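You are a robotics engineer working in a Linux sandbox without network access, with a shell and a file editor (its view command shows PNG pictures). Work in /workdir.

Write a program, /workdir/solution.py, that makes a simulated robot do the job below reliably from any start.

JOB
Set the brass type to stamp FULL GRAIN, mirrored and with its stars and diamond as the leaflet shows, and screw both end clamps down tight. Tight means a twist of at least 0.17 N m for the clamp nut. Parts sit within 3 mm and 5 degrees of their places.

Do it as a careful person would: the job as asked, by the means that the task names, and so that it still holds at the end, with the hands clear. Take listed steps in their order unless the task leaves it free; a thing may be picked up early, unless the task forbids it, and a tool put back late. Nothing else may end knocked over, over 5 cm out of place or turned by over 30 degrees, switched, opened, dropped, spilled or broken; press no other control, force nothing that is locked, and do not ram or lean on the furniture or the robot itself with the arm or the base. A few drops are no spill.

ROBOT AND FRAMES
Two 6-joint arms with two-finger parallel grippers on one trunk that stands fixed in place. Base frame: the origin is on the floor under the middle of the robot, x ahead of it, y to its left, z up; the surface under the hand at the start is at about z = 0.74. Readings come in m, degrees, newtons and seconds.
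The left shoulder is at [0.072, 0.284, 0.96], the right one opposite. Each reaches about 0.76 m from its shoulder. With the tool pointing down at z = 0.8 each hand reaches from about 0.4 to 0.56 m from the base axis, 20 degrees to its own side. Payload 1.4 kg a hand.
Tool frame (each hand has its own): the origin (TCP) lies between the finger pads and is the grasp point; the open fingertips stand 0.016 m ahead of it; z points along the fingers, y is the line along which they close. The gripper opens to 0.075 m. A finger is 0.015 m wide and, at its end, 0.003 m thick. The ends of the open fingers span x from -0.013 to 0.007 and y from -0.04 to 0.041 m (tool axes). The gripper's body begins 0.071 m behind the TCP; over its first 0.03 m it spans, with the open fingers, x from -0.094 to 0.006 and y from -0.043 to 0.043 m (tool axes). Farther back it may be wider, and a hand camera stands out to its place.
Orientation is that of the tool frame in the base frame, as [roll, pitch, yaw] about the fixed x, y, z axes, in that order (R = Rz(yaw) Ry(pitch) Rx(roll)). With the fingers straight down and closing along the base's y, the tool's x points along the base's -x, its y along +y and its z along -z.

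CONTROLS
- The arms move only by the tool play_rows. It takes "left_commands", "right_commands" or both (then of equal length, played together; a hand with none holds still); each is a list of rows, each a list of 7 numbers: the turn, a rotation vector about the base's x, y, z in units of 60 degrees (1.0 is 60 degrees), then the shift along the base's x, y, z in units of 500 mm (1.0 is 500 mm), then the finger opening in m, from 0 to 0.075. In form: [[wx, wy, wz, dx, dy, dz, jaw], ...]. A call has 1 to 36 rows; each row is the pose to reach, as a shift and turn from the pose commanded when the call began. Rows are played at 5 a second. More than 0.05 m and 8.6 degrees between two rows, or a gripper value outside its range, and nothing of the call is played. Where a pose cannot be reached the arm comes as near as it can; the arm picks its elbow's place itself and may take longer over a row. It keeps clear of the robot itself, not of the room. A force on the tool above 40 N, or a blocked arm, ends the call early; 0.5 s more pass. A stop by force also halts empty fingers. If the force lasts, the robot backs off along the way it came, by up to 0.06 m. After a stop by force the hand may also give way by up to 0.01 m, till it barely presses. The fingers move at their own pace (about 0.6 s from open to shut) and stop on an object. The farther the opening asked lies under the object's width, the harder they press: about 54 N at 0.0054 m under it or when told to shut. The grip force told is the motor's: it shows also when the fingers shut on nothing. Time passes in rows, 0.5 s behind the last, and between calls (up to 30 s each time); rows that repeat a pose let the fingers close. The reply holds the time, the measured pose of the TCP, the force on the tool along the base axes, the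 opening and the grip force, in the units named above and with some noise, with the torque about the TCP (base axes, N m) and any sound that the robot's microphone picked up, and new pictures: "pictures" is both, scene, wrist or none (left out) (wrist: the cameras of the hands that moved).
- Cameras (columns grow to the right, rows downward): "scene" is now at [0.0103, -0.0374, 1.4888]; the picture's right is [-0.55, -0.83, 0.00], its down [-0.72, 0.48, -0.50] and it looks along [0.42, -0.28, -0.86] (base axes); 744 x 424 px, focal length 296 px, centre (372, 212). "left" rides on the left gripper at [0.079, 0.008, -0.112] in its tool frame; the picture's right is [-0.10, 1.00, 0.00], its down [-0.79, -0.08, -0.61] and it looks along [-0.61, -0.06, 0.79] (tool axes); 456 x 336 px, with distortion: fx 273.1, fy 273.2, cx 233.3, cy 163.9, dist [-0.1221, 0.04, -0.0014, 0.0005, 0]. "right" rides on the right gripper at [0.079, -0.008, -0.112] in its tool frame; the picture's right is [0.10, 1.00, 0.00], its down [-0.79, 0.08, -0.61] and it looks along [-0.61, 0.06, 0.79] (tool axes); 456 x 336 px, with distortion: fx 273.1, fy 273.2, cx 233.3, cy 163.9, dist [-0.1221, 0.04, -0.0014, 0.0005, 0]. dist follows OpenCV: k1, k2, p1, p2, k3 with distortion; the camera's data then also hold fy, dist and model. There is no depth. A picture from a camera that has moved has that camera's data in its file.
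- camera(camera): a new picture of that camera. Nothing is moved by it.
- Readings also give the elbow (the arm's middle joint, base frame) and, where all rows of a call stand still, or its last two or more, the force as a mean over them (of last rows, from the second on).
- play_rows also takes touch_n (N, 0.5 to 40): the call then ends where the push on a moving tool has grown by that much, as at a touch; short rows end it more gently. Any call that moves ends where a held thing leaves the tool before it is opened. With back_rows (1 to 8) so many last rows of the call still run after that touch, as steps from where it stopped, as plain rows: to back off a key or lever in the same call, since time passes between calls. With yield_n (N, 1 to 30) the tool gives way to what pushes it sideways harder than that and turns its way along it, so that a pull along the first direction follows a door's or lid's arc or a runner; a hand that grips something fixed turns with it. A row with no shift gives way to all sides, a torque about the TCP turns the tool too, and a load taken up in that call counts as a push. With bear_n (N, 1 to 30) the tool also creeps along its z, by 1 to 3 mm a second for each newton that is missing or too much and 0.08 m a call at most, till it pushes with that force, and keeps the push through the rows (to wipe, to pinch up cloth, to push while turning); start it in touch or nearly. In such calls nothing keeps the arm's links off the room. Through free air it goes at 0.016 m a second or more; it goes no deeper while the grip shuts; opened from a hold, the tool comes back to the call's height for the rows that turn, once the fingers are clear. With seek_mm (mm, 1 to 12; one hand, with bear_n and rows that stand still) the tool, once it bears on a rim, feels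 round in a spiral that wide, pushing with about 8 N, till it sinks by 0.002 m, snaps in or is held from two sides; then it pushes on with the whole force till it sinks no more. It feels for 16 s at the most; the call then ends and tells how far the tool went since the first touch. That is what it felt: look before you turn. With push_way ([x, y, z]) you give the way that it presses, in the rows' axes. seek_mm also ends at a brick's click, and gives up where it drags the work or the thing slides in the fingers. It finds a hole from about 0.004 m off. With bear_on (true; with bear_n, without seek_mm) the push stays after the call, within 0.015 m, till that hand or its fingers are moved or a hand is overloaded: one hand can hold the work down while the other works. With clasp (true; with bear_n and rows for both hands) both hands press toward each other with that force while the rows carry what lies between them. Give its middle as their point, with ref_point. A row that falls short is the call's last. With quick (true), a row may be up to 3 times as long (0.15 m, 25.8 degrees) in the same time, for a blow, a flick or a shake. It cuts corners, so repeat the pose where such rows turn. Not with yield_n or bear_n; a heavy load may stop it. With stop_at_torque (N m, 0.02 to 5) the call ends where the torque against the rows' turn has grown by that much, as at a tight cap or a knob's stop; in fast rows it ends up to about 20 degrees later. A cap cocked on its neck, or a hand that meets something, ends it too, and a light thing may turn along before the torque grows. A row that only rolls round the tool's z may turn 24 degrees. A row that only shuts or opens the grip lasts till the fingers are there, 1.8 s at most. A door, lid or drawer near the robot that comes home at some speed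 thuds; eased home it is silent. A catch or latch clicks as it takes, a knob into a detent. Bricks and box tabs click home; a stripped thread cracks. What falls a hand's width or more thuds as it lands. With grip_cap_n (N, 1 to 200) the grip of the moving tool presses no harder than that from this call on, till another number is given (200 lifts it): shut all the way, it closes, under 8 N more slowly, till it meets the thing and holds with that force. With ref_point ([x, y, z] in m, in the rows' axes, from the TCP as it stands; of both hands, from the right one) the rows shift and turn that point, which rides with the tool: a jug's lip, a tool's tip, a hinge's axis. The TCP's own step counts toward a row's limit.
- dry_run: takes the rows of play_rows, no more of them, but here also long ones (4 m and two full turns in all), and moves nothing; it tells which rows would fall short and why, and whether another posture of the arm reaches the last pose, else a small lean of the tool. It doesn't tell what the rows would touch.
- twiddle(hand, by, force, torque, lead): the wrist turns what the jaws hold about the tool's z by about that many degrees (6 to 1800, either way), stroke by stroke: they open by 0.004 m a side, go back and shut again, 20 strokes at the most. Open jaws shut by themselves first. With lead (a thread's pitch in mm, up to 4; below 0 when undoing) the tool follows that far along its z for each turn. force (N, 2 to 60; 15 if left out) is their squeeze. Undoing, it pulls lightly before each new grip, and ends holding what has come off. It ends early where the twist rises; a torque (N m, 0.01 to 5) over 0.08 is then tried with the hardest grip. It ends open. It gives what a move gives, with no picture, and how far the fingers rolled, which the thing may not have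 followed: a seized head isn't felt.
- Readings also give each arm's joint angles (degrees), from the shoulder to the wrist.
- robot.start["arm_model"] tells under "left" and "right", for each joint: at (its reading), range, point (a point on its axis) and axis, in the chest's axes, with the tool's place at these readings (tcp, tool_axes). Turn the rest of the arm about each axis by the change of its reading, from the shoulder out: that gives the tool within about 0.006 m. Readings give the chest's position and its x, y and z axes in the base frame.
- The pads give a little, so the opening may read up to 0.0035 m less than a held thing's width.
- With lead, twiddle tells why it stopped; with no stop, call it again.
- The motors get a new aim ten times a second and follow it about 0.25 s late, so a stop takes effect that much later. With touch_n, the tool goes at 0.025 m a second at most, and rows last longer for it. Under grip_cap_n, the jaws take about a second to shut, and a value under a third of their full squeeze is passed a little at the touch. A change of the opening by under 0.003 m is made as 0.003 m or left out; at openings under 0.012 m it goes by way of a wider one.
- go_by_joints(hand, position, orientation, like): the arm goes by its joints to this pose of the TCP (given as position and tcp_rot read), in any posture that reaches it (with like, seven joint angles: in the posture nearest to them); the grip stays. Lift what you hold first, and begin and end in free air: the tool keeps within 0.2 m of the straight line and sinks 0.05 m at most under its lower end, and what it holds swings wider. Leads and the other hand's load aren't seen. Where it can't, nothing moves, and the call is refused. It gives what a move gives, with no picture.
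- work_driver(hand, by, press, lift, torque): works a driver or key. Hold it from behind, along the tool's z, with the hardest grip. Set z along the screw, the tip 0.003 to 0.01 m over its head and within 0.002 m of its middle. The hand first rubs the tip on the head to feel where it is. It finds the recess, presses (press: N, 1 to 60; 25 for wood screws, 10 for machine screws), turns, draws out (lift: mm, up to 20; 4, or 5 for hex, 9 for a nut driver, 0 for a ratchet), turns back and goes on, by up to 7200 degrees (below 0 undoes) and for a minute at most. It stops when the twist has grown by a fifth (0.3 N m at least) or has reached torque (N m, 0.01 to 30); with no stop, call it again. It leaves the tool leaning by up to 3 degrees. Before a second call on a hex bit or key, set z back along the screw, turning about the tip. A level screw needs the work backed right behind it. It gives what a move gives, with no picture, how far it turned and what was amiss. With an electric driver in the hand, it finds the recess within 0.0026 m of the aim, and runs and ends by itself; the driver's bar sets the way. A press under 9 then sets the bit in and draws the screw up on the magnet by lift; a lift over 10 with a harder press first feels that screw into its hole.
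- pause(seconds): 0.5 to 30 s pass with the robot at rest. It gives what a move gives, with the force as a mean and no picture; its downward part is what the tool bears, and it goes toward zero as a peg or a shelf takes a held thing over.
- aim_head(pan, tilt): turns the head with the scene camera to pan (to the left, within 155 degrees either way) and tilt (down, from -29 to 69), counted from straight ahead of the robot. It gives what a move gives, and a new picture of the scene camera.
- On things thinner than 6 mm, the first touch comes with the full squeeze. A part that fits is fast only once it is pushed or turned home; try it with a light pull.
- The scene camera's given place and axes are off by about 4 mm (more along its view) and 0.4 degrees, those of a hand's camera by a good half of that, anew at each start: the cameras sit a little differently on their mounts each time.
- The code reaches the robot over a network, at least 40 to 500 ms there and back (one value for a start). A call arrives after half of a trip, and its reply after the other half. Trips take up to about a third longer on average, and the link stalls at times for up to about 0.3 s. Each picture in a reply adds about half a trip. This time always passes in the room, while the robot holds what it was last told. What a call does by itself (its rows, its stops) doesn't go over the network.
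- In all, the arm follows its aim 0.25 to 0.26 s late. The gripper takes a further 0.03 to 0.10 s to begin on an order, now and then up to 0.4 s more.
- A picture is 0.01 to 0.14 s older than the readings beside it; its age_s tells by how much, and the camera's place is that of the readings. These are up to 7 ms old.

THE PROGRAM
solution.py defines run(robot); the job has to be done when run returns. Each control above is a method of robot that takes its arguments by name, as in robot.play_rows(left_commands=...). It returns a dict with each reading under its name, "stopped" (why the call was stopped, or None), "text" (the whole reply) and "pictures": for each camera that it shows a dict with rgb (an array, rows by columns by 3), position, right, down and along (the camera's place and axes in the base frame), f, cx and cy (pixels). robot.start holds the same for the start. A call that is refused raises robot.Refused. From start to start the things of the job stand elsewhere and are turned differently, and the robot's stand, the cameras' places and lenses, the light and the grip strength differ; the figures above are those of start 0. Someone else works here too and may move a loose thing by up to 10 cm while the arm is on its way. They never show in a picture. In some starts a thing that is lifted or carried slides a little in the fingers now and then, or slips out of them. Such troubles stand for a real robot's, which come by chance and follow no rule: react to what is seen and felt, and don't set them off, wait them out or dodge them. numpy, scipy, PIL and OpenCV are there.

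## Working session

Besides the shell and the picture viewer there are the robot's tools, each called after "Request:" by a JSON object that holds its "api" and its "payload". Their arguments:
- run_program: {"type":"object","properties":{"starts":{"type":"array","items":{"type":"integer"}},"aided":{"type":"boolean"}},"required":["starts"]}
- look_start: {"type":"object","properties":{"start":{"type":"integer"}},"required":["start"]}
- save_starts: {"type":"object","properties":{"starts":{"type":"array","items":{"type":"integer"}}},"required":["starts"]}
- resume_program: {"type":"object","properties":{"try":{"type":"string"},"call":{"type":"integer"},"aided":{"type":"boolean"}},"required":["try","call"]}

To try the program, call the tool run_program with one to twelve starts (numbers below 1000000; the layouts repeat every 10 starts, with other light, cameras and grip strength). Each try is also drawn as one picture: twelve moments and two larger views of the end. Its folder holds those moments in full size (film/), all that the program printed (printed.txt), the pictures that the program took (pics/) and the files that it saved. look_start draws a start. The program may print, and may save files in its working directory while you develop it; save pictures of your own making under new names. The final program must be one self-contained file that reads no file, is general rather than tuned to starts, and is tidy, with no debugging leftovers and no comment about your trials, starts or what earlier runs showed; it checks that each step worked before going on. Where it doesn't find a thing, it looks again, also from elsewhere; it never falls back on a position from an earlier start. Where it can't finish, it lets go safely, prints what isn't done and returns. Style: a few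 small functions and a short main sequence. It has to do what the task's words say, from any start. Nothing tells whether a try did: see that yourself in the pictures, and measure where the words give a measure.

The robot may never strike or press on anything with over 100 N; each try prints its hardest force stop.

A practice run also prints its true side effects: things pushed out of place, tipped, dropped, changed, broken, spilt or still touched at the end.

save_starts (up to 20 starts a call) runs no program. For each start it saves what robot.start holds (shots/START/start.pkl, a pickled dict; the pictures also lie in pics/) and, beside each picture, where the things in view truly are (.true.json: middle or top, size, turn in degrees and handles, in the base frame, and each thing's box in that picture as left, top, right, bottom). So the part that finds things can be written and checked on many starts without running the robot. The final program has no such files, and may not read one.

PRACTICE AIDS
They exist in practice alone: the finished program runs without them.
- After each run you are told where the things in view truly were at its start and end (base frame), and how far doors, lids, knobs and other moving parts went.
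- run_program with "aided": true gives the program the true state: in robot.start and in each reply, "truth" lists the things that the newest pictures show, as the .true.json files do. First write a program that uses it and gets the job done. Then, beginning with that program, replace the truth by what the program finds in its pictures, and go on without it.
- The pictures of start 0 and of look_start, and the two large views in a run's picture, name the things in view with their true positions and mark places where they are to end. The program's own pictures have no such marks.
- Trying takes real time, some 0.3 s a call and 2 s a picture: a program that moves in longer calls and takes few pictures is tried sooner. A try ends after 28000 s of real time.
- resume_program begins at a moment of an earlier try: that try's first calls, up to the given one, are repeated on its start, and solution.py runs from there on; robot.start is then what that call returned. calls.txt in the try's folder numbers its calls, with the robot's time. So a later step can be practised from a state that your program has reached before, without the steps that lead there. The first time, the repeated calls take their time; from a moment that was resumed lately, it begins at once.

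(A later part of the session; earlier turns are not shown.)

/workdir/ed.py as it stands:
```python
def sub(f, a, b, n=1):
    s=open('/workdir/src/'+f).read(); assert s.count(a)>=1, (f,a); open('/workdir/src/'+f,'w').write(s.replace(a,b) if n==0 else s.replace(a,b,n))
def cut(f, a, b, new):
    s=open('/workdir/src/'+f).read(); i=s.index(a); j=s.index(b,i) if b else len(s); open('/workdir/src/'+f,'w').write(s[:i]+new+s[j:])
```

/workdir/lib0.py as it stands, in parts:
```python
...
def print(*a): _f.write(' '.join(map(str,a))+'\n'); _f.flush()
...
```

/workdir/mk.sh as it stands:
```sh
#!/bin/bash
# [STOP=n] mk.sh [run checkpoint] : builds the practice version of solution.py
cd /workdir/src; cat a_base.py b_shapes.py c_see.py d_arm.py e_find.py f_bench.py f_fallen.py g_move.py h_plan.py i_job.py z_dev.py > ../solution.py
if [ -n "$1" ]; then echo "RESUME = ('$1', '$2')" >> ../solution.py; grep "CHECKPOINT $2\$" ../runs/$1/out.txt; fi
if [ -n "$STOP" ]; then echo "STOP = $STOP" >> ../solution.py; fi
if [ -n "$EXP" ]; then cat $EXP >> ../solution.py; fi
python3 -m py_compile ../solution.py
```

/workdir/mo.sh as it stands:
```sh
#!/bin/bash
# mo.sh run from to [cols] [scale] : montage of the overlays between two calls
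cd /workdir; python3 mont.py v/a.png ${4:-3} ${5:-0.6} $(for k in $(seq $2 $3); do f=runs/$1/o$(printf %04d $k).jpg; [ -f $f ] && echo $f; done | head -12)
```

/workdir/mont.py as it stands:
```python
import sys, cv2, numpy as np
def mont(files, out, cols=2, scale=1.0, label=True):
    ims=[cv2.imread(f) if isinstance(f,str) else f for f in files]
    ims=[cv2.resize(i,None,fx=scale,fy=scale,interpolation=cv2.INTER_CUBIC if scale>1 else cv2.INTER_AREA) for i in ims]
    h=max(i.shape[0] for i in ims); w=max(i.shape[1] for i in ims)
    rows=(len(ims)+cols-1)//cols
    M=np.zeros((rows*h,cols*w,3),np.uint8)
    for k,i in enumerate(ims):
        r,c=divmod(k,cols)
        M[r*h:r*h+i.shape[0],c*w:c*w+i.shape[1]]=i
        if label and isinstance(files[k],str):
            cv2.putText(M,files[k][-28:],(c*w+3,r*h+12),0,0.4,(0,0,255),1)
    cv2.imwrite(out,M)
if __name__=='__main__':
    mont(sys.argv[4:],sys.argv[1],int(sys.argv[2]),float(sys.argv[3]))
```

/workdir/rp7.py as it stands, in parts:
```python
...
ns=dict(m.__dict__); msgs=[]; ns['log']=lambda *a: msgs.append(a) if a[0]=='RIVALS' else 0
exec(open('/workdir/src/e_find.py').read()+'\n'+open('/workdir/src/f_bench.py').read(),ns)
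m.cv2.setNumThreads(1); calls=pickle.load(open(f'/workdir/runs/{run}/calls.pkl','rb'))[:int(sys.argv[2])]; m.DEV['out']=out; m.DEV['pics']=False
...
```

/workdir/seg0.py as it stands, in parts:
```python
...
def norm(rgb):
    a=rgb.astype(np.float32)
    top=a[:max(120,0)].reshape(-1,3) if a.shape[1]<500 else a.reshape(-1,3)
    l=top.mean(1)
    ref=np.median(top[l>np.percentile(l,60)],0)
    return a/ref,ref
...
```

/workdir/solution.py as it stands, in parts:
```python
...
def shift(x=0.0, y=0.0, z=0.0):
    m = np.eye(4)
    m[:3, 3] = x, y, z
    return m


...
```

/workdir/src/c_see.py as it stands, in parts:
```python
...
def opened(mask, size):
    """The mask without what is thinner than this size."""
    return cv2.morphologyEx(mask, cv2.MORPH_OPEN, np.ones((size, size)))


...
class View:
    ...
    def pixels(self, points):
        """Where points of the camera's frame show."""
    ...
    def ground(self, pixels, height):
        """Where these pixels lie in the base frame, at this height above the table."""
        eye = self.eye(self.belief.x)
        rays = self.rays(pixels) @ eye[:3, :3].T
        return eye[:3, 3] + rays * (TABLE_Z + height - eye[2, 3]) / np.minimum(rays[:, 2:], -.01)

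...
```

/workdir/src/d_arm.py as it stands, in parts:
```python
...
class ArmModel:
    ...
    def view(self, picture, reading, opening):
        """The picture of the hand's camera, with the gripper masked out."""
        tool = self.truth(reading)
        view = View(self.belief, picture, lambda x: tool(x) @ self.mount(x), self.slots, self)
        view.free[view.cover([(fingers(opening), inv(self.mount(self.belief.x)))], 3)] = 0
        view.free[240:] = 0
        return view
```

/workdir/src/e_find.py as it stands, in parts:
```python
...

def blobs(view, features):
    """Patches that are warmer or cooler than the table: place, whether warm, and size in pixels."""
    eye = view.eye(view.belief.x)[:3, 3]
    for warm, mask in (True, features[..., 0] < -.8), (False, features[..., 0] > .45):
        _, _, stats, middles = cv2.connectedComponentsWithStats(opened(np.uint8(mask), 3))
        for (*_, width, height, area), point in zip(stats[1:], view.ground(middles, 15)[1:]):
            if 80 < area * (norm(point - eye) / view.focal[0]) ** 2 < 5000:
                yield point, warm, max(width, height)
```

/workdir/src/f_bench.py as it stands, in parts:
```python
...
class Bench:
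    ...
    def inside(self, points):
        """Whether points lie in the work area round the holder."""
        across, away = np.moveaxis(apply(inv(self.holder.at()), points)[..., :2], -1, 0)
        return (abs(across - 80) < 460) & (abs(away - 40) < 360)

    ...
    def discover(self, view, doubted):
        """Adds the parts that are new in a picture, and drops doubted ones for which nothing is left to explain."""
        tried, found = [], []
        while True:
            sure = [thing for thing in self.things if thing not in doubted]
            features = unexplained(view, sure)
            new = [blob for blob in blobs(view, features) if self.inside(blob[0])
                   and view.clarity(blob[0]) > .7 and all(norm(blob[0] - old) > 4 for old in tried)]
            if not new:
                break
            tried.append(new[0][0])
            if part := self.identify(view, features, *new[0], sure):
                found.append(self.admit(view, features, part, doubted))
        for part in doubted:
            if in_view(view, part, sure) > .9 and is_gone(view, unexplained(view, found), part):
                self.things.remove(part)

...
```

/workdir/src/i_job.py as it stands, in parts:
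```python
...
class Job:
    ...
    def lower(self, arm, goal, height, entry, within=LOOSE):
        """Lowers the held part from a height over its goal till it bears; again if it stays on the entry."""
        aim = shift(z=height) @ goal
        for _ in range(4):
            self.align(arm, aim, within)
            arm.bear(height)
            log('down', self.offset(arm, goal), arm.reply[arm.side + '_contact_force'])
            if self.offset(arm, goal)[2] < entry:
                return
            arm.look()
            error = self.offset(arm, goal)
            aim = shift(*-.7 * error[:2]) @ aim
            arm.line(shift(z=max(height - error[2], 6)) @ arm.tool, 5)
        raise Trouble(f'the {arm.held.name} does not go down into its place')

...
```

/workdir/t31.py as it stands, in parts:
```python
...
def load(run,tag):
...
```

```bash
cd /workdir && cat src/b_shapes.py | sed -n 95,222p; cat src/z_dev.py | sed -n 1,111p; ls runs/081_start9787 | head; ls runs/081_start9787/pics | head -3
```

```text
        ups = -ConvexHull(self.corners).equations[:, :3].round(6) + 0.0
        return self.laid(ups[np.argmax(ups @ place[2, :3])])

    def distance(self, points):
        """About how far the points lie outside the shape."""
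        return (points @ self.planes[..., :3].reshape(-1, 3).T + self.planes[..., 3].ravel()).reshape(
            len(points), *self.planes.shape[:2]).max(2).min(1)


# Width of each type, and its sign as it prints (outlines in 0.096 mm, holes after a bar).
TYPES = {
    'star': (12, '0,54 12,21 47,27 24,0 47,-27 12,-21 0,-54 -12,-21 -47,-27 -24,0 -47,27 -12,21'),
    'diamond': (9, '0,52 33,0 0,-52 -33,0'),
    'F': (13, '-52,-70 -52,70 52,70 52,47 -23,47 -23,4 50,4 50,-19 -23,-19 -23,-70'),
    'U': (14, '-61,70 -32,70 -32,-16 -24,-40 0,-49 24,-40 32,-16 32,70 61,70 61,-17 53,-47 32,-66 0,-72 '
              '-32,-66 -53,-47 -61,-17'),
    'L': (13, '-52,70 -23,70 -23,-47 52,-47 52,-70 -52,-70'),
    'G': (15, '64,34 48,60 4,72 -35,64 -60,39 -68,0 -60,-39 -35,-64 4,-72 40,-66 68,-48 68,4 6,4 6,-18 42,-18 '
              '42,-37 4,-49 -28,-36 -39,0 -28,36 4,49 27,43 38,27'),
    'R': (16, '-64,-70 -64,70 10,70 37,65 54,49 59,27 52,3 27,-12 64,-70 31,-70 -1,-16 -35,-16 -35,-70|'
              '-35,6 7,6 24,12 29,26 24,41 6,47 -35,47'),
    'A': (16, '-68,-70 -17,70 17,70 68,-70 39,-70 26,-34 -26,-34 -39,-70|-19,-12 0,48 19,-12'),
    'I': (8, '-15,-70 -15,70 15,70 15,-70'),
    'N': (14, '-60,-70 -60,70 -26,70 34,-38 34,70 60,70 60,-70 26,-70 -34,38 -34,-70'),
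    'E': (14, '-57,-70 -57,70 53,70 53,47 -28,47 -28,12 47,12 47,-10 -28,-10 -28,-47 57,-47 57,-70'),
    'T': (15, '-60,70 60,70 60,47 15,47 15,-70 -15,-70 -15,47 -60,47'),
    'O': (16, '0,72 37,64 61,39 70,0 61,-39 37,-64 0,-72 -37,-64 -61,-39 -70,0 -61,39 -37,64|'
              '0,49 30,36 40,0 30,-36 0,-49 -30,-36 -40,0 -30,36')}
TEXT = ['star', *'FULL', 'diamond', *'GRAIN', 'star']
TYPE_HEIGHT, SHOULDER = 23.0, 21.3
BASE_TOP, FLOOR, WALL_TOP, CHANNEL_END, STUD, STUD_TOP = 12.0, 34.0, 42.0, 79.3, 118.0, 33.5
FOOT, HOLE, THREAD_TOP, SLIDE, GROOVE = 6.0, 13.0, 24.0, 11.0, 9.5
PAD_FRONT, PAD_BACK, TIP = 7.0, -3.5, 16.0


def glyph(name):
    """The mirrored outlines of a sign, as seen on its type from above."""
    return [np.array([p.split(',') for p in loop.split()], float) * (-.096, .096) for loop in TYPES[name][1].split('|')]


def type_shape(name):
    half = TYPES[name][0] / 2
    outline, *holes = glyph(name)
    marks = [(outline, TYPE_HEIGHT, GLYPH, BRASS)] + [(hole, TYPE_HEIGHT, BRASS, GLYPH) for hole in holes]
    return Shape([(box((-half, half), (-10, 10), (0, SHOULDER)), BRASS)], marks)


def holder_shape():
    solids = [(box((-137.7, 137.7), (-29.7, 29.7), (0, BASE_TOP)), DARK)]
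    for ys, top in ((-10.5, 10.5), FLOOR), ((-16.4, -10.5), WALL_TOP), ((10.5, 16.4), WALL_TOP):
        solids += [(box((-CHANNEL_END, CHANNEL_END), ys, zs), stuff)
                   for zs, stuff in (((BASE_TOP, top - .2), FLANK), ((top - .2, top), STEEL))]
    solids += [(prism(ring(x, 0, 3, 10), BASE_TOP, STUD_TOP), STEEL) for x in (-STUD, STUD)]
    screws = [(ring(x, y, 3.5, 8), BASE_TOP + 1, STEEL, DARK) for x in (-68, 68) for y in (-24, 24)]
    return Shape(solids, screws, step=3)


def nut_shape(disc=None, hole=None):
    """A nut shines where it faces up: on a disc round its hole, at these heights, or else on its x side."""
    barrels = (12.2, 10, 22), (6, 0, 10)
    solids = [(prism(ring(0, 0, radius), *ends), STEEL) for radius, *ends in barrels]
    if disc:
        return Shape(solids, [(ring(0, 0, 11.8), disc, CAP, TABLE), (ring(0, 0, 3.3, 24), hole, DARK, CAP)])
    for (radius, low, high), k in itertools.product(barrels, range(-2, 2)):
        strip = [ring(0, 0, radius + out)[k + i] for out in (.2, -.3) for i in (0, 1)]
        solids.append((prism(strip, low - .1, high + .1), CAP))
    return Shape(solids)


def lump_shape():
    """A part of which only the middle is known."""
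    shape = Shape([(prism(ring(0, 0, 15, 24), -5, 2), UNKNOWN), (box((-1, 1), (-1, 1), (-25, 0)), UNKNOWN)])
    shape.corners = box(range(-45, 46, 15), range(-45, 46, 15), (-40, 2))  # How far it may stick out when carried.
    return shape


def leaflet_shape():
    strips = [(box((-212, 212), (y, y + 19), (-3, 0)), PAPER if y < 80 else UNKNOWN) for y in range(0, 300, 19)]
    drawings = ((-77, -24), (180, 207)), ((22, 80), (182, 204)), ((-64, 14), (74, 85)), ((88, 168), (57, 69))
    return Shape(strips, [(box(xs, ys, [0])[[0, 1, 3, 2], :2], 0, BRASS, PAPER) for xs, ys in drawings], step=8)


def obstacle(*blocks):
    return Shape([(box(*sides), UNKNOWN) for sides in blocks], step=500)


def finger_solids(side, opening):
    """A finger in the tool frame: its pointed end and its thick root."""
    levels = [(TIP, PAD_BACK, 0, 2.85), (-11, -28.3, .3, 7.6), (-60, -107, 5.5, 28)]
    rings = [box((PAD_FRONT, back), side * (opening / 2 + np.array(ys)), (z,)) for z, back, *ys in levels]
    return [np.vstack(rings[:2]), np.vstack(rings[1:])]


def fingers(opening):
    return Shape([pair for side in (1, -1) for pair in zip(finger_solids(side, opening), (DARK, UNKNOWN))], step=1.5)


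@functools.cache
def hand_points(narrow, wide):
    """Points all over the hand, with the room that its fingers sweep between two openings."""
    points = []
    for z, side in itertools.product((16, 14, 12, 9, 6, 3, 0, -4, -8, -13, -19, -26, -35, -46), (1, -1)):
        back, thick = (np.interp(z, (-46, -11, TIP), ends) for ends in ((-85, -28.3, PAD_BACK), (22, 7.6, 2.85)))
        across = side * np.linspace(narrow / 2, wide / 2 + thick, 3)
        points.append(box(np.linspace(back, PAD_FRONT, 4 + (16 - z) // 8), across, [z]))
    body = box(np.linspace(-98, 10, 7), np.linspace(-62, 62, 8), (-55, -105))
    camera = apply(shift(85, 0, -118) @ spin(1, -38), box((-22, 0, 22), (-26, -9, 9, 26), (-22, -7, 7, 22)))
    bracket, wrist = box((20, 35, 50), (-10, 10), [-95]), box((-85, -44, -3), (-40, 0, 40), (-170, -240))
    return np.vstack([*points, body, camera, bracket, wrist])


CLAMP = [(box((-25, -21), (-11, 11), (FOOT, 34)), DARK), (box((-25, 25), (-11, 11), (0, FOOT)), DARK)]
BOARD = box((-82, 82), (-85, 85), (0, 13))
SHAPES = {name: type_shape(name) for name in TYPES} | {
    'holder': holder_shape(), 'clamp': Shape(CLAMP), 'upturned clamp': Shape(CLAMP[::-1]),
    'nut': nut_shape(22, 22), 'upturned nut': nut_shape(10, 0), 'lying nut': nut_shape(), 'lump': lump_shape(),
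    'board': Shape([(BOARD, WOOD), (box((-73, 73), (-76, 76), (13, 32)), SPARES)], step=5),
    'bare board': Shape([(BOARD, PLANK)], step=5), 'leaflet': leaflet_shape(),
    'chest': obstacle(((-150, 162), (-420, 420), (0, 160))),
    'surroundings': obstacle(((-900, -385), (-120, 130), (0, 80)), ((-900, -385), (130, 600), (0, 255)),
                             ((570, 900), (-600, 600), (0, 255)))}
PARTS = TEXT + ['clamp', 'nut'] * 2
# The turn after which a shape looks the same.
PERIOD = dict.fromkeys(SHAPES, 360) | dict.fromkeys(['star', 'diamond', *'INO'], 180) | {'nut': 15, 'upturned nut': 15}
# How clamps and nuts can come to rest: the shape that they show, and which direction of it points up.
POSTURES = [('clamp', (0, 0, 1)), ('clamp', (0, 1, 0)), ('clamp', (0, -1, 0)),
            ('upturned clamp', (1, 0, 0)), ('upturned clamp', (-28, 0, -46)),
            ('nut', (0, 0, 1)), ('lying nut', (1, 0, 0)), ('upturned nut', (0, 0, -1))]

# ================================================================ development harness
import pickle, time, traceback, os, sys
np.set_printoptions(precision=2, suppress=True, linewidth=200)
DEV = dict(truth={}, n=0, calls=0, log=None, last=None, out='.', pics=True)
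def log(*a):
    DEV['log'].write(f"[{DEV['calls']}] " + ' '.join(map(str, a)) + '\n'); DEV['log'].flush()
def tname(n):
    return {'end clamp': 'clamp', 'clamp nut': 'nut', 'star type': 'star', 'diamond type': 'diamond'}.get(n, n[7].upper() if n.startswith('letter') else n)
def truth_pose(t):
    return shift(t['centre'][0] * 1000, t['centre'][1] * 1000, t['foot_top_z'][0] * 1000) @ spin(2, t['yaw'])
class Recorder:
    def __init__(s, robot, old=()):
        s.robot, s.calls, s.old, s.Refused = robot, [], list(old), getattr(robot, 'Refused', RuntimeError)
        s.start = s.old.pop(0)[2] if s.old else robot.start
        s.calls.append(('start', {}, dict(s.start)))
    def __getattr__(s, name):
        def f(**k):
            DEV['calls'] += 1
            if s.old:
                n, k0, r = s.old.pop(0)
                if n != name: raise SystemExit(f'replay mismatch {n} {name} at {DEV["calls"]}')
            elif s.robot is None: raise SystemExit('end of replay')
            else: r = dict(getattr(s.robot, name)(**k))
            s.calls.append((name, k, r))
            if r.get('truth'): DEV['last'] = r['truth']
            if r.get('stopped'): log('  STOPPED', name, r['stopped'])
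            return r
        return f
def overlay(view, things, s=2):
    im = np.clip(view.colour * .6, 0, 1)[:250, :, ::-1] ** (1 / 2.2)
    im = cv2.resize((im * 255).astype(np.uint8), None, fx=s, fy=s, interpolation=cv2.INTER_CUBIC)
    for t in things:
        if t.arm not in (None, view.arm) or t.name in ('chest', 'surroundings'): continue
        P = view.relative(t, t.belief.x)
        for u in edges(view, t.shape, P, view.bodies(things, t))[0]:
            cv2.circle(im, tuple(((u + .5) * s - .5).round().astype(int)), 0, (0, 255, 0) if t.seen else (0, 0, 255), -1)
        m = apply(P, t.shape.middle)
        if m[2] > 30 and t.shape.radius < 40: cv2.putText(im, t.name, tuple(np.int32(view.pixels(m[None])[0] * s + (14, -14))), 0, .5, (255, 0, 0) if t.seen else (0, 0, 255), 1)
    cv2.putText(im, str(DEV['calls']), (4, 16), 0, .6, (0, 0, 255), 2)
    return im
def versus(thing, truths):
    if thing.name not in PARTS: return ''
    P = thing.arm.tool @ thing.at() if thing.arm else thing.at()
    mid = apply(P, np.array([0, 0, {'nut': 11, 'clamp': 17}.get(thing.name, 11.5)]))
    c = [(norm(d), d, t) for t in truths or () if tname(t['name']) == thing.name for d in [mid - np.multiply(t['centre'], 1000)]]
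    if not c: return ''
    _, d, t = min(c, key=lambda c: c[0]); p = PERIOD[thing.name]
    return f"({d[0]:.1f},{d[1]:.1f},{d[2]:.1f},y{(heading(P) - t['yaw'] + p / 2) % p - p / 2:.0f},t{np.degrees(np.arccos(min(1, P[2, 2]))):.0f}/{t['tilt']})"
_observe = Bench.observe
def observe(self, view):
    t0, old = time.process_time(), list(self.things)
    _observe(self, view)
    log('look', view.arm.side, f'{time.process_time() - t0:.1f}s', ' '.join(('+' if t not in old else '') + t.name + ('*' if t.arm else '') + ('' if t.seen else '?') + versus(t, DEV['last']) for t in self.things if t.seen is not None and (t.seen is False or t not in old or t.arm or t.name == 'holder' or DEV.get('all'))),
        *['-' + t.name for t in old if t not in self.things])
    if DEV['pics']: cv2.imwrite(f"{DEV['out']}/o{DEV['calls']:04d}.jpg", overlay(view, self.things))
Bench.observe = observe
def report(job):
    H = job.bench.holder.at()
    for t in job.bench.things: log(t.name, six(inv(H) @ t.at()))
    for a in job.arms: log(a.side, a.belief.x[a.slots])
RESUME = STOP = None
def checkpoint(job, tag=None):
    B, tag = job.bench, tag or len(job.placed)
    things = [dict(vars(t), belief=None, shape=[k for k, v in SHAPES.items() if v is t.shape][0], arm=t.arm and t.arm.side, base=bool(t.base)) for t in B.things]
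    arms = [{k: v for k, v in vars(a).items() if k not in ('belief', 'robot', 'bench', 'reply', 'held')} for a in job.arms]
    pickle.dump((B.belief.x, B.belief.cov, B.hints, things, arms, job.placed, DEV['calls']), open(f"{DEV['out']}/ck{tag}.pkl", 'wb'))
    log('CHECKPOINT', tag)
    if tag == STOP: raise KeyError('stop')
_recover = Job.recover
def recover(job):
    checkpoint(job, f"t{DEV['calls']}")
    _recover(job)
Job.recover = recover
def restore(job):
    if not RESUME: return False
    B = job.bench
    B.belief.x, B.belief.cov, B.hints, things, arms, job.placed, DEV['calls'] = pickle.load(open(f'/workdir/runs/{RESUME[0]}/ck{RESUME[1]}.pkl', 'rb'))
    B.things = []
    for a, d in zip(job.arms, arms): vars(a).update(d)
    for d in things:
        t = Thing.__new__(Thing); vars(t).update(d); t.belief, t.shape = B.belief, SHAPES[t.shape or t.name]; B.things.append(t)
        if t.arm:
            t.arm = job.arms[t.arm == 'left']; t.arm.held = t
            if t.arm.opening < 2 or 'left the tool' in (job.robot.start.get('stopped') or ''): B.lose(t); t.arm.held = None
    B.holder = B.named('holder')[0]; job.able = [a for a in job.arms if a.calibrated]
    for t in B.things: t.base = B.holder if t.base else None
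    if 'experiment' in globals() and not experiment(job): raise KeyError('experiment over')
    if str(RESUME[1]).startswith('t'): _attempt(job, _recover, job)
    return True
_attempt = Job.attempt
def attempt(job, action, *arguments):
    if action == job.prepare:
        job.placed, job.index = [], 0
        if restore(job): return
    if action != job.fit_part: return _attempt(job, action, *arguments)
    job.index += 1
    if job.index > len(job.placed):
        checkpoint(job)
        _attempt(job, action, *arguments)
        job.placed.append(arguments[0])
Job.attempt = attempt
_run = run
def run(robot, old=()):
    DEV['log'] = open(DEV['out'] + '/out.txt', 'w')
    rec = Recorder(robot, old)
    try: _run(rec)
    except Hopeless as e: log('HOPELESS', e); print('HOPELESS', e)
    except Exception: log(traceback.format_exc()[-700:]); print(traceback.format_exc()[-100:])
    finally:
        if robot is not None: pickle.dump(rec.calls, open('calls.pkl', 'wb'))
calls.pkl
calls.txt
ck0.pkl
ck1.pkl
ck10.pkl
ck11.pkl
ck12.pkl
ck13.pkl
ck14.pkl
ck15.pkl
000_left.json
000_left.png
000_right.json
```

```bash
cd /workdir && python3 mont.py v/a.png 2 0.8 runs/081_start9787/o0042.jpg runs/081_start9787/o0217.jpg runs/081_start9787/o0694.jpg runs/081_start9787/o0702.jpg runs/081_start9676/o0184.jpg runs/081_start9676/o0149.jpg
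```

```text
(no output)
```

View /workdir/v/a.png

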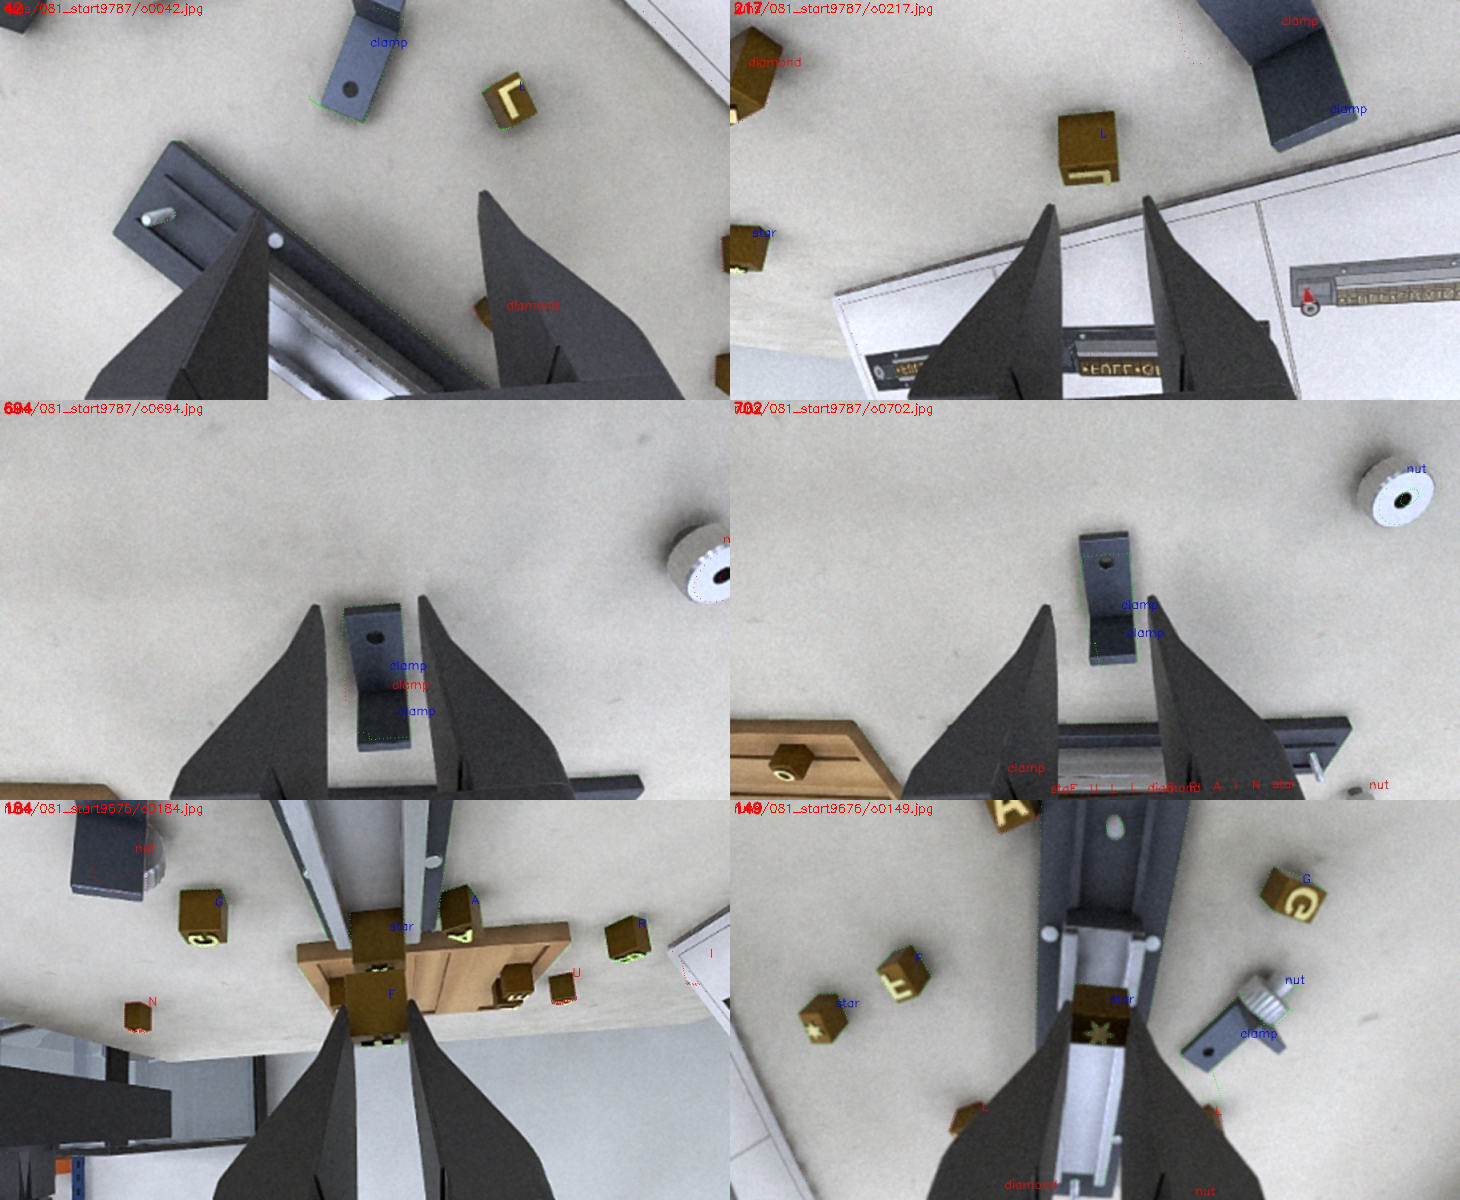

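```bash
cd /workdir && python3 - <<'P'
from ed import *
s=open('src/e_find.py').read()
i=s.index('def blobs(')
s=s[:i]+'''def blobs(view, features, whole=False):
    """Patches that are warmer or cooler than the table, or those that show whole: place, whether warm, pixels across."""
    eye, rim = view.eye(view.belief.x)[:3, 3], whole & (cv2.erode(view.free, np.ones((5, 5))) == 0)
    for warm, mask in (True, features[..., 0] < -.8), (False, features[..., 0] > .45):
        count, labels, stats, middles = cv2.connectedComponentsWithStats(opened(np.uint8(mask), 3))
        kept = np.setdiff1d(np.arange(1, count), labels[rim])
        for (*_, width, height, area), point in zip(stats[kept], view.ground(middles, 15)[kept]):
            if 80 < area * (norm(point - eye) / view.focal[0]) ** 2 < 5000:
                yield point, warm, max(width, height)
'''
open('src/e_find.py','w').write(s)
sub('e_find.py','''    """Patches that are warmer or cooler than the table, or those that show whole: place, whether warm, pixels across."""''','''    """Patches warmer or cooler than the table, or just those that show whole: place, whether warm, size in pixels."""''')
sub('f_bench.py','''new = [blob for blob in blobs(view, features) if self.inside(blob[0])''','''new = [blob for blob in blobs(view, features, whole=True) if self.inside(blob[0])''')
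P
(OMP_NUM_THREADS=1 python3 rp7.py 081_start9787 600 > /tmp/a.txt 2>&1 &  OMP_NUM_THREADS=1 python3 rp7.py 081_start9676 600 > /tmp/b.txt 2>&1; wait); cut -c1-250 /tmp/a.txt /tmp/b.txt
```

```text
42 new only [] old only [('clamp', 592, 120, 17, 1.0)] []
217 new only [] old only [('clamp', 635, 131, 13, 1.0)] []
499 new only [('clamp', 592, 120, -162, 1.0)] old only [('clamp', 592, 120, 17, 1.0), ('clamp', 636, 132, 13, 1.0)] [[('clamp', 537, 0.74, 18), ('clamp', -16, False, 13), ('clamp', 737, 1.0, -162)]]
501 new only [('clamp', 592, 120, -162, 1.0)] old only [('clamp', 592, 120, 17, 1.0), ('clamp', 636, 132, 13, 1.0)] [[('clamp', 537, 0.75, 18), ('clamp', -25, False, 13), ('clamp', 746, 1.0, -162)]]
503 new only [('clamp', 592, 120, -162, 1.0)] old only [('clamp', 592, 120, 17, 1.0), ('clamp', 636, 132, 13, 1.0)] [[('clamp', 551, 0.82, 18), ('clamp', -8, False, 13), ('clamp', 754, 1.0, -162)]]
509 new only [('clamp', 592, 120, -162, 1.0)] old only [('clamp', 592, 120, 17, 1.0), ('clamp', 636, 132, 13, 1.0)] [[('clamp', 564, 0.79, 18), ('clamp', -13, False, 13), ('clamp', 772, 1.0, -162)]]
579 new only [('clamp', 591, 120, -162, 1.0)] old only [('clamp', 592, 121, 17, 1.0), ('clamp', 636, 132, 13, 1.0)] [[('clamp', 810, 0.63, 18), ('clamp', -1243, False, 13), ('clamp', 1027, 1.0, -162)]]
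581 new only [('clamp', 591, 120, -162, 1.0)] old only [('clamp', 592, 121, 17, 1.0), ('clamp', 636, 132, 13, 1.0)] [[('clamp', 893, 0.61, 18), ('clamp', -1178, False, 13), ('clamp', 1185, 1.0, -162)]]
584 new only [('clamp', 592, 121, -162, 1.0)] old only [('clamp', 592, 121, 17, 1.0), ('clamp', 636, 132, 13, 1.0)] [[('clamp', 766, 0.56, 18), ('clamp', -1579, False, 13), ('clamp', 1139, 1.0, -162)]]
590 new only [('clamp', 592, 121, -162, 1.0)] old only [('clamp', 636, 132, 13, 1.0)] [[('clamp', -1362, False, 13), ('clamp', 1113, 1.0, -162)]]
081_start9787 end of replay [110.63726303700011, 95.69535829200004]
67 new only [('clamp', 623, -40, 96, 1.0)] old only [('nut', 618, -32, 0, 1.0)] [[('nut', -89, False, 0), ('clamp', 449, 1.0, 96)]]
92 new only [('clamp', 389, 20, 59, 1.0)] old only [('nut', 367, -21, 68, -0.0), ('clamp', 389, 20, -120, 1.0)] [[('nut', 581, 0.8, 68), ('clamp', 491, 0.54, -121), ('clamp', 750, 1.0, 59)]]
97 new only [] old only [('diamond', 528, 184, 112, 1.0), ('nut', 377, 178, 0, 1.0)] []
100 new only [] old only [('nut', 377, 178, 0, 1.0)] [[('nut', -448, False, 0), ('clamp', 598, 1.0, -89)]]
149 new only [] old only [('clamp', 389, 20, -120, 1.0)] [[('nut', 366, 0.67, 142), ('clamp', 324, 0.57, -121), ('nut', 415, 1.0, -76)]]
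151 new only [] old only [('clamp', 389, 20, -120, 1.0)] [[('nut', 388, 0.65, 147), ('clamp', 358, 0.65, -121), ('nut', 453, 1.0, -110)]]
311 new only [('clamp', 390, 19, 59, 1.0)] old only [('clamp', 390, 19, -120, 1.0)] [[('nut', 506, 0.86, -115), ('nut', 416, 1.0, -101)], [('clamp', 387, 0.54, -121), ('clamp', 642, 1.0, 59)]]
313 new only [('clamp', 390, 20, 58, 1.0)] old only [('clamp', 390, 19, -120, 1.0)] [[('nut', 528, 0.84, -115), ('nut', 466, 1.0, -88)], [('clamp', 363, 0.54, -121), ('clamp', 634, 1.0, 59)]]
081_start9676 end of replay [149.45797822600034, 126.79216987200024]
```

```bash
cd /workdir && grep -n "TROUBLE" runs/081_start9909/out.txt; n=$(grep -n "does not go down" runs/081_start9909/out.txt | head -1 | cut -d: -f1); sed -n "$((n-75)),$((n+40))p" runs/081_start9909/out.txt | grep -v "^\[[0-9]*\] look" | cut -c1-170; cat src/a_base.py
```

```text
121:[200] TROUBLE Trouble('the part slipped out of the fingers')
233:[365] TROUBLE Trouble('the part slipped out of the fingers')
405:[603] TROUBLE Trouble('the clamp does not go down into its place')
420:[628] TROUBLE Trouble('the part slipped out of the fingers')
[504] slide [-0.42 -0.41 -0.84 -0.14 -0.3  -0.07] [-2.3, 1.2, 1.4]
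[505] slide [ 0.1  -0.34 -0.04 -0.24 -0.31  0.02] [-2.9, 0.8, -0.5]
[508] placed True [-1.02 -0.09  0.07 -0.32 -0.09 -1.02]
[508] CHECKPOINT 12
[508] PLAN clamp left merit 1.10 width 4 tilt 0 0 [-23.  10.  27.] [  25.   -100.     -0.27   -0.01   -0.04 -134.48]
[516] grip error [ 0.17 -0.22  1.3   0.04 -0.08  0.03] opening 4.8999999999999995 4 0
[516] holding [  10.17  -23.     28.3  -127.24  127.24   -0.08]
[518] in hand True [   9.9   -22.67   28.94 -127.12  127.36   -0.36]
[525] set down [ 1.29  0.23 -0.24  0.15 -0.42 -0.32]
[528] PLAN clamp right merit -0.02 width 22 tilt 16 16 [-13.5  -0.   38.6] final
[540] grip error [ 0.71 -0.08 -0.06 -0.15  0.17  0.11] opening 21.1 22 0
[540] holding [ 24.33  -0.    33.33 178.21  -0.   -25.31]
[542] in hand True [ 24.22  -0.05  33.46 178.21  -0.66 -25.3 ]
[549] align [-0.62  0.45  0.78  0.13  0.29  0.6 ]
[550] align [6.3  0.43 0.71 0.13 0.29 0.59]
[552] align [ 2.73  0.16 -1.23 -0.07  0.02 -0.11]
[554] align [ 1.25  0.21 -0.29 -0.08 -0.24 -0.1 ]
[556] align [-0.32  0.81  0.88  0.06 -0.18 -0.04]
[557] down [  0.03  -0.03 -12.41  -0.13  -0.34  -0.02] [0.5, 0.3, 2.4]
[560] HOME 24 24 1.0 0.0
[560] placed True [ 0.  0.  0.  0. -0.  0.]
[560] CHECKPOINT 13
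[560] PLAN clamp left merit 0.12 width 22 tilt 4 4 [-17.79   0.    37.18] final
[570] grip error [-1.13 -0.1   0.9  -0.09 -0.22  0.27] opening 20.9 22 0
[570] holding [-21.47   0.    36.74   0.   175.78   0.  ]
[572] in hand True [-21.61  -0.2   36.84  -0.61 176.06   0.04]
[579] align [ 1.24  0.08  1.54 -0.03 -0.18  0.05]
[580] align [-5.79  0.07  1.44 -0.06 -0.14  0.06]
[582] align [-1.78 -0.18  0.91  0.02 -0.05  0.  ]
[584] align [-1.02  0.32 -0.36 -0.08  0.02  0.01]
[586] align [-0.67  0.24  0.11  0.21 -0.01  0.06]
[587] down [-1.32 -0.16  9.44  0.1   0.12  0.05] [-1.8, 2.0, 3.6]
[590] align [-2.15 -0.48 -5.25  0.12  0.01  0.01]
[592] align [-0.89  0.12 -0.14 -0.08 -0.13 -0.  ]
[593] down [ 0.54 -0.04 15.45 -0.17 -0.23 -0.01] [-2.4, 1.8, 3.2]
[596] align [-0.52  0.75  1.43 -0.18 -0.32  0.11]
[597] down [ 1.   -0.22 15.57 -0.28 -0.42 -0.  ] [-0.4, 1.6, 4.0]
[600] align [-0.21  0.83  1.4  -0.27 -0.38  0.13]
[601] down [ 0.56 -0.3  15.65 -0.26 -0.48  0.12] [-0.1, 0.8, 2.9]
[603] TROUBLE Trouble('the clamp does not go down into its place')
[603] CHECKPOINT t603
[612] set down [-0.19  0.16 -1.89  0.25 -0.07 -0.34]
[615] PLAN clamp left merit 0.21 width 22 tilt 4 4 [-17.79   0.    37.18] final
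[625] grip error [ 0.12 -0.14  0.88 -0.15  0.07  0.09] opening 20.9 22 0
[625] holding [-20.22   0.    36.72   0.   176.07   0.  ]
[627] in hand True [-20.66  -0.33  36.61  -1.01 176.15   0.09]
[628]   STOPPED play_rows stopped in row 2 (left hand): the held thing left the tool; the commanded pose is now the measured one
[628] TROUBLE Trouble('the part slipped out of the fingers')
[628] CHECKPOINT t628
[631] PLAN clamp left merit 0.21 width 22 tilt 4 4 [-17.79   0.    37.18] final
[639] grip error [-0.76 -0.17  0.71 -0.05 -0.05  0.06] opening 20.9 22 0
[639] holding [-21.1    0.    36.55   0.   175.95   0.  ]
[641] in hand True [-20.67  -0.02  37.06  -0.3  176.05  -0.2 ]
[648] align [-0.4   2.32  1.8   0.44 -0.43  0.26]
[650] align [-0.86 -0.35  0.13 -0.27 -0.23  0.28]
[651] align [-7.89 -0.35  0.02 -0.31 -0.27  0.3 ]
[653] align [-1.62  0.65  0.78  0.12 -0.03  0.08]
[655] align [-0.55  0.68 -0.2   0.12 -0.23 -0.09]
[656] down [ 0.17  0.61 -2.5   0.01 -0.09 -0.09] [0.5, 1.4, 4.9]
[659] placed False [ 0. -0.  0. -0. -0. -0.]
[662] HOME 24 24 1.0 0.0
"""Sets FULL GRAIN in the type holder and screws both end clamps down.

Lengths are in mm and angles in degrees; poses are 4 x 4 matrices. The arms' readings are some
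degrees off, so a Kalman filter learns their errors, together with the places of the things, from
the edges that the hand cameras see. Every grasp is planned against a model of the table.
"""
import functools
import itertools
from collections import namedtuple

import cv2
import numpy as np
from numpy.linalg import inv, norm
from scipy.ndimage import find_objects, label
from scipy.spatial import ConvexHull
from scipy.spatial.transform import Rotation

TABLE_Z = 740.0


class Trouble(Exception):
    """A step did not work out, and may be tried again."""


class Hopeless(Exception):
    """The job cannot be finished."""


# ---------------------------------------------------------------- poses

def pose(xyz=(0, 0, 0), turn=(0, 0, 0)):
    """The pose with this position and this rotation vector."""
    m = np.eye(4)
    m[:3, :3] = cv2.Rodrigues(np.radians(np.array(turn, float)))[0]
    m[:3, 3] = xyz
    return m


def six(m):
    """Position and rotation vector of a pose."""
    return np.r_[m[:3, 3], Rotation.from_matrix(m[:3, :3]).as_rotvec(degrees=True)]


def spin(axis, angle):
    """The turn about the x, y or z axis (0, 1, 2), for one angle or for many."""
    a = np.radians(angle)
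    m = np.tile(np.eye(4), np.shape(a) + (1, 1))
    i, j = (axis + 1) % 3, (axis + 2) % 3
    m[..., i, i] = m[..., j, j] = np.cos(a)
    m[..., j, i], m[..., i, j] = np.sin(a), -np.sin(a)
    return m


def shift(x=0.0, y=0.0, z=0.0):
    m = np.eye(4)
    m[:3, 3] = x, y, z
    return m


def nudged(m, change):
    """The pose shifted, and turned about its own origin, along the outer axes."""
    out = pose(turn=change[3:]) @ m
    out[:3, 3] = m[:3, 3] + change[:3]
    return out


def between(a, b):
    """The change that nudges pose a to pose b."""
    return np.r_[b[:3, 3] - a[:3, 3], six(b @ inv(a))[3:]]


def apply(m, points):
    return points @ np.swapaxes(m[..., :3, :3], -1, -2) + (m[:3, 3] if m.ndim == 2 else m[..., None, :3, 3])


def heading(m):
    return np.degrees(np.arctan2(m[1, 0], m[0, 0]))


def tilt(m):
    return np.degrees(np.arccos(np.clip(m[2, 2], -1, 1)))


def far(point, others):
    return all(norm(point - other) > 18 for other in others)


def unit(v):
    return v / (norm(v, axis=-1, keepdims=True) + 1e-12)


# ---------------------------------------------------------------- kinematics

DOWN = spin(1, 180)
AXES = 2, 1, 1, 1, 2, 0
LINKS = [shift(20), shift(z=264) @ spin(1, -90), shift(245, 0, 60), shift(74.1), shift(),
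         spin(1, 90) @ shift(44, 0, 166.2)]
LOWEST, HIGHEST = np.array([[-120, -60, 32, -86, -80, -115], [120, 115, 165, 86, 80, 115.0]])


def chain(root, q):
    """The frames of the six joints and, last, that of the tool."""
    frames = [root]
    for k in range(6):
        frames.append(frames[-1] @ spin(AXES[k], q[..., k]) @ LINKS[k])
    return frames


def joints(root, tool):
    """The joint angles for one or many poses of the tool; the elbow is under 15 if out of reach."""
    tool = inv(root) @ tool
    wrist = tool[..., :3, 3] - 44 * tool[..., :3, 0] - 166.2 * tool[..., :3, 2]
    yaw = np.degrees(np.arctan2(wrist[..., 1], wrist[..., 0]))
    hand = spin(2, -yaw) @ tool
    side, pitch = np.arcsin(hand[..., 1, 2]), np.arctan2(-hand[..., 2, 2], hand[..., 0, 2])
    out = np.hypot(wrist[..., 0], wrist[..., 1]) - 20 - 74.1 * np.cos(pitch)
    up = wrist[..., 2] + 74.1 * np.sin(pitch)
    upper, fore = 264, np.hypot(245, 60)
    bend = np.arccos(np.clip((out ** 2 + up ** 2 - upper ** 2 - fore ** 2) / (2 * upper * fore), -1, 1))
    lift = np.arctan2(out, up) - np.arctan2(fore * np.sin(bend), upper + fore * np.cos(bend))
    elbow = bend + np.arctan2(60, 245)
    rest = spin(2, -np.degrees(side)) @ spin(1, -np.degrees(pitch)) @ hand
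    roll = np.arctan2(rest[..., 2, 1], rest[..., 1, 1])
    return np.stack([yaw, *np.degrees([lift, elbow, pitch - lift - elbow + np.pi / 2, side, roll])], -1)


def leeway(q):
    """How far the joints are from the ends of their useful ranges."""
    return np.minimum(q - LOWEST, HIGHEST - q).min(-1)
```

```bash
cd /workdir && ./mo.sh 081_start9909 586 603 3 0.55; python3 - <<'P'
import pickle,numpy as np
c=pickle.load(open('/workdir/runs/081_start9909/calls.pkl','rb'))
for i in (587,593,597,601,656):
    n,k,r=c[i]; print(i,n,{a:b for a,b in k.items() if 'commands' not in a},len(k['left_commands']),c[i-1][2]['left_position'],c[i-1][2]['left_contact_force'],r['left_position'],r['left_contact_force'],r['time']-c[i-1][2]['time']); print(r['text'][:200].replace('\n',' | '))
P
```

```text
Traceback (most recent call last):
  File "<stdin>", line 4, in <module>
KeyError: 'left_position'
```

View /workdir/v/a.png

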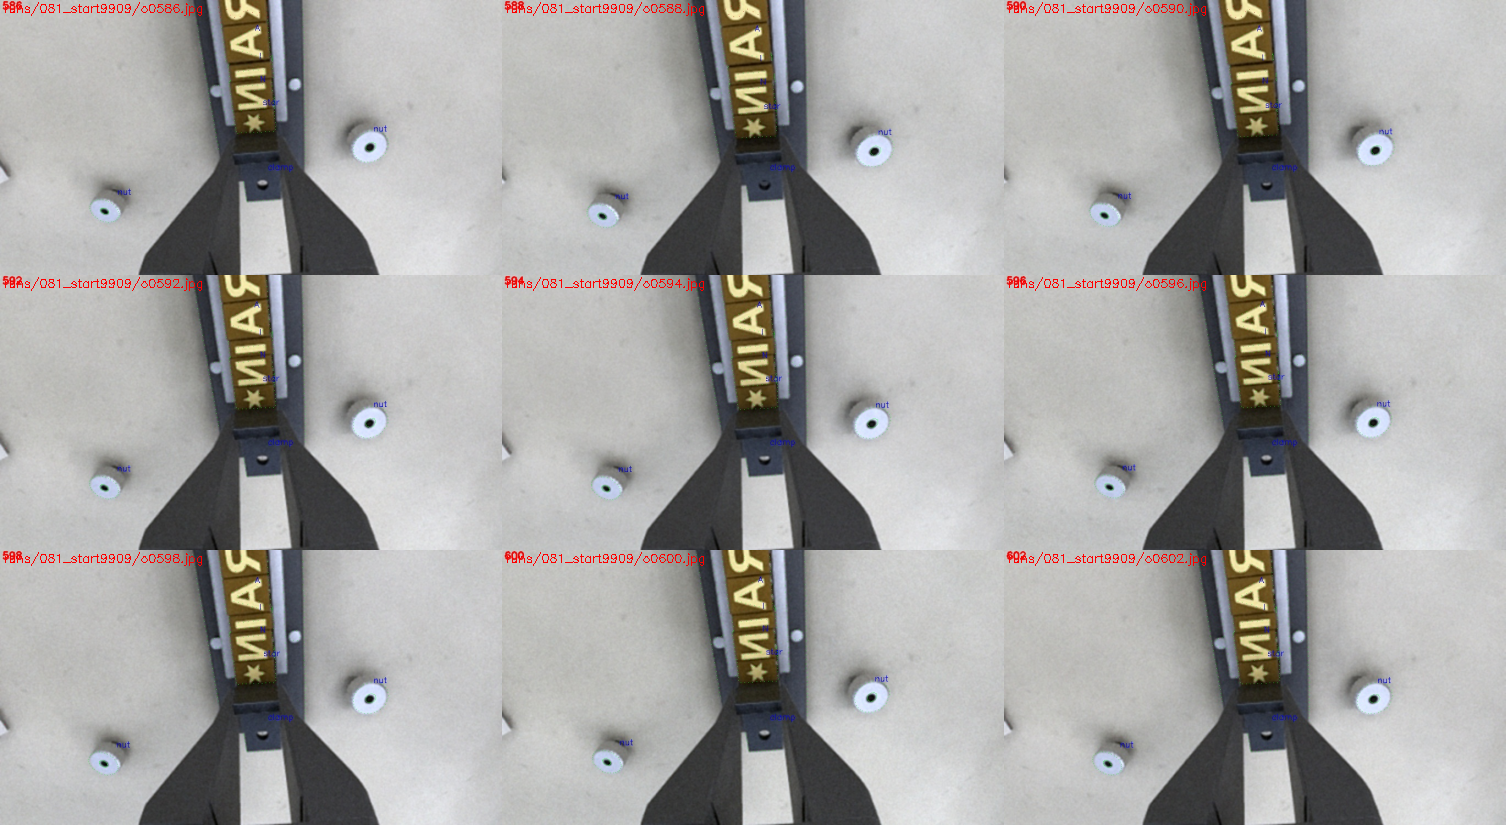

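```bash
cd /workdir && python3 - <<'P'
import pickle,numpy as np
c=pickle.load(open('/workdir/runs/081_start9909/calls.pkl','rb'))
for i in list(range(578,604))+list(range(647,658)):
    n,k,r=c[i]
    if n!='play_rows': continue
    print(i,n,{a:np.round(b,2).tolist() for a,b in k.items() if 'commands' not in a},len(k['left_commands']),np.round(np.array(r['left_position'])*1000,1),r['left_contact_force'],r['time'], [l for l in r['text'].split('\n') if 'bear' in l or 'creep' in l or 'push' in l])
P
```

```text
578 play_rows {} 15 [472.1 123.9 816.1] [0.3, -0.5, -0.9] 1224.5 []
581 play_rows {} 14 [472.  119.4 815.6] [-1.5, 1.0, 0.0] 1232.3 []
583 play_rows {} 14 [472.7 118.9 814.5] [-2.8, 1.5, -0.3] 1237.8 []
585 play_rows {} 14 [472.1 117.9 814.9] [2.3, -0.9, -1.1] 1243.5 []
587 play_rows {'bear_n': 3, 'push_way': [0.01, -0.01, -1.0]} 24 [471.9 118.9 807.4] [-1.8, 2.0, 3.6] 1251.0 []
589 play_rows {} 2 [471.7 118.5 809.3] [0.0, 0.3, -3.1] 1254.1 []
591 play_rows {} 14 [472.5 117.2 814.4] [-0.6, 0.2, -1.2] 1259.5 []
593 play_rows {'bear_n': 3, 'push_way': [0.01, -0.01, -1.0]} 24 [472.3 116.9 813.5] [-2.4, 1.8, 3.2] 1267.4 []
595 play_rows {} 2 [473.1 116.9 816. ] [-2.0, 0.7, -0.9] 1270.8 []
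597 play_rows {'bear_n': 3, 'push_way': [0.01, -0.01, -1.0]} 24 [472.3 116.5 813.6] [-0.4, 1.6, 4.0] 1278.7 []
599 play_rows {} 2 [473.1 116.6 816. ] [-0.5, 0.5, -1.0] 1281.6 []
601 play_rows {'bear_n': 3, 'push_way': [0.01, -0.01, -1.0]} 24 [472.3 116.7 813.7] [-0.1, 0.8, 2.9] 1289.1 []
603 play_rows {} 2 [472.7 116.5 815.3] [-0.8, 1.0, -1.6] 1292.5 []
647 play_rows {} 15 [475.1 127.  816.7] [-1.5, 0.0, -0.6] 1375.0 []
649 play_rows {} 14 [472.3 126.7 815.1] [1.0, -0.5, -0.5] 1380.2 []
652 play_rows {} 14 [473.2 120.1 815.5] [0.1, -0.3, 0.0] 1387.3 []
654 play_rows {} 14 [472.9 118.8 814.6] [-1.8, 1.5, -0.3] 1392.6 []
656 play_rows {'bear_n': 3, 'push_way': [0.01, -0.01, -1.0]} 24 [473.  118.8 795.4] [0.5, 1.4, 4.9] 1400.1 []
657 play_rows {} 2 [474.9 118.1 795.3] [-1.9, 2.1, 3.0] 1401.3 []
```

```bash
cd /workdir && python3 - <<'P'
from ed import *
sub('i_job.py','''        aim = shift(z=height) @ goal
        for _ in range(4):''','''        aim = shift(z=height) @ goal
        for _ in range(6):''')
P
./mk.sh; awk 'length>120' src/[a-i]_*.py | grep -v "log(" ; cp -r src old/src_082; cp solution.py old/sol082.py
```

```text
(no output)
```

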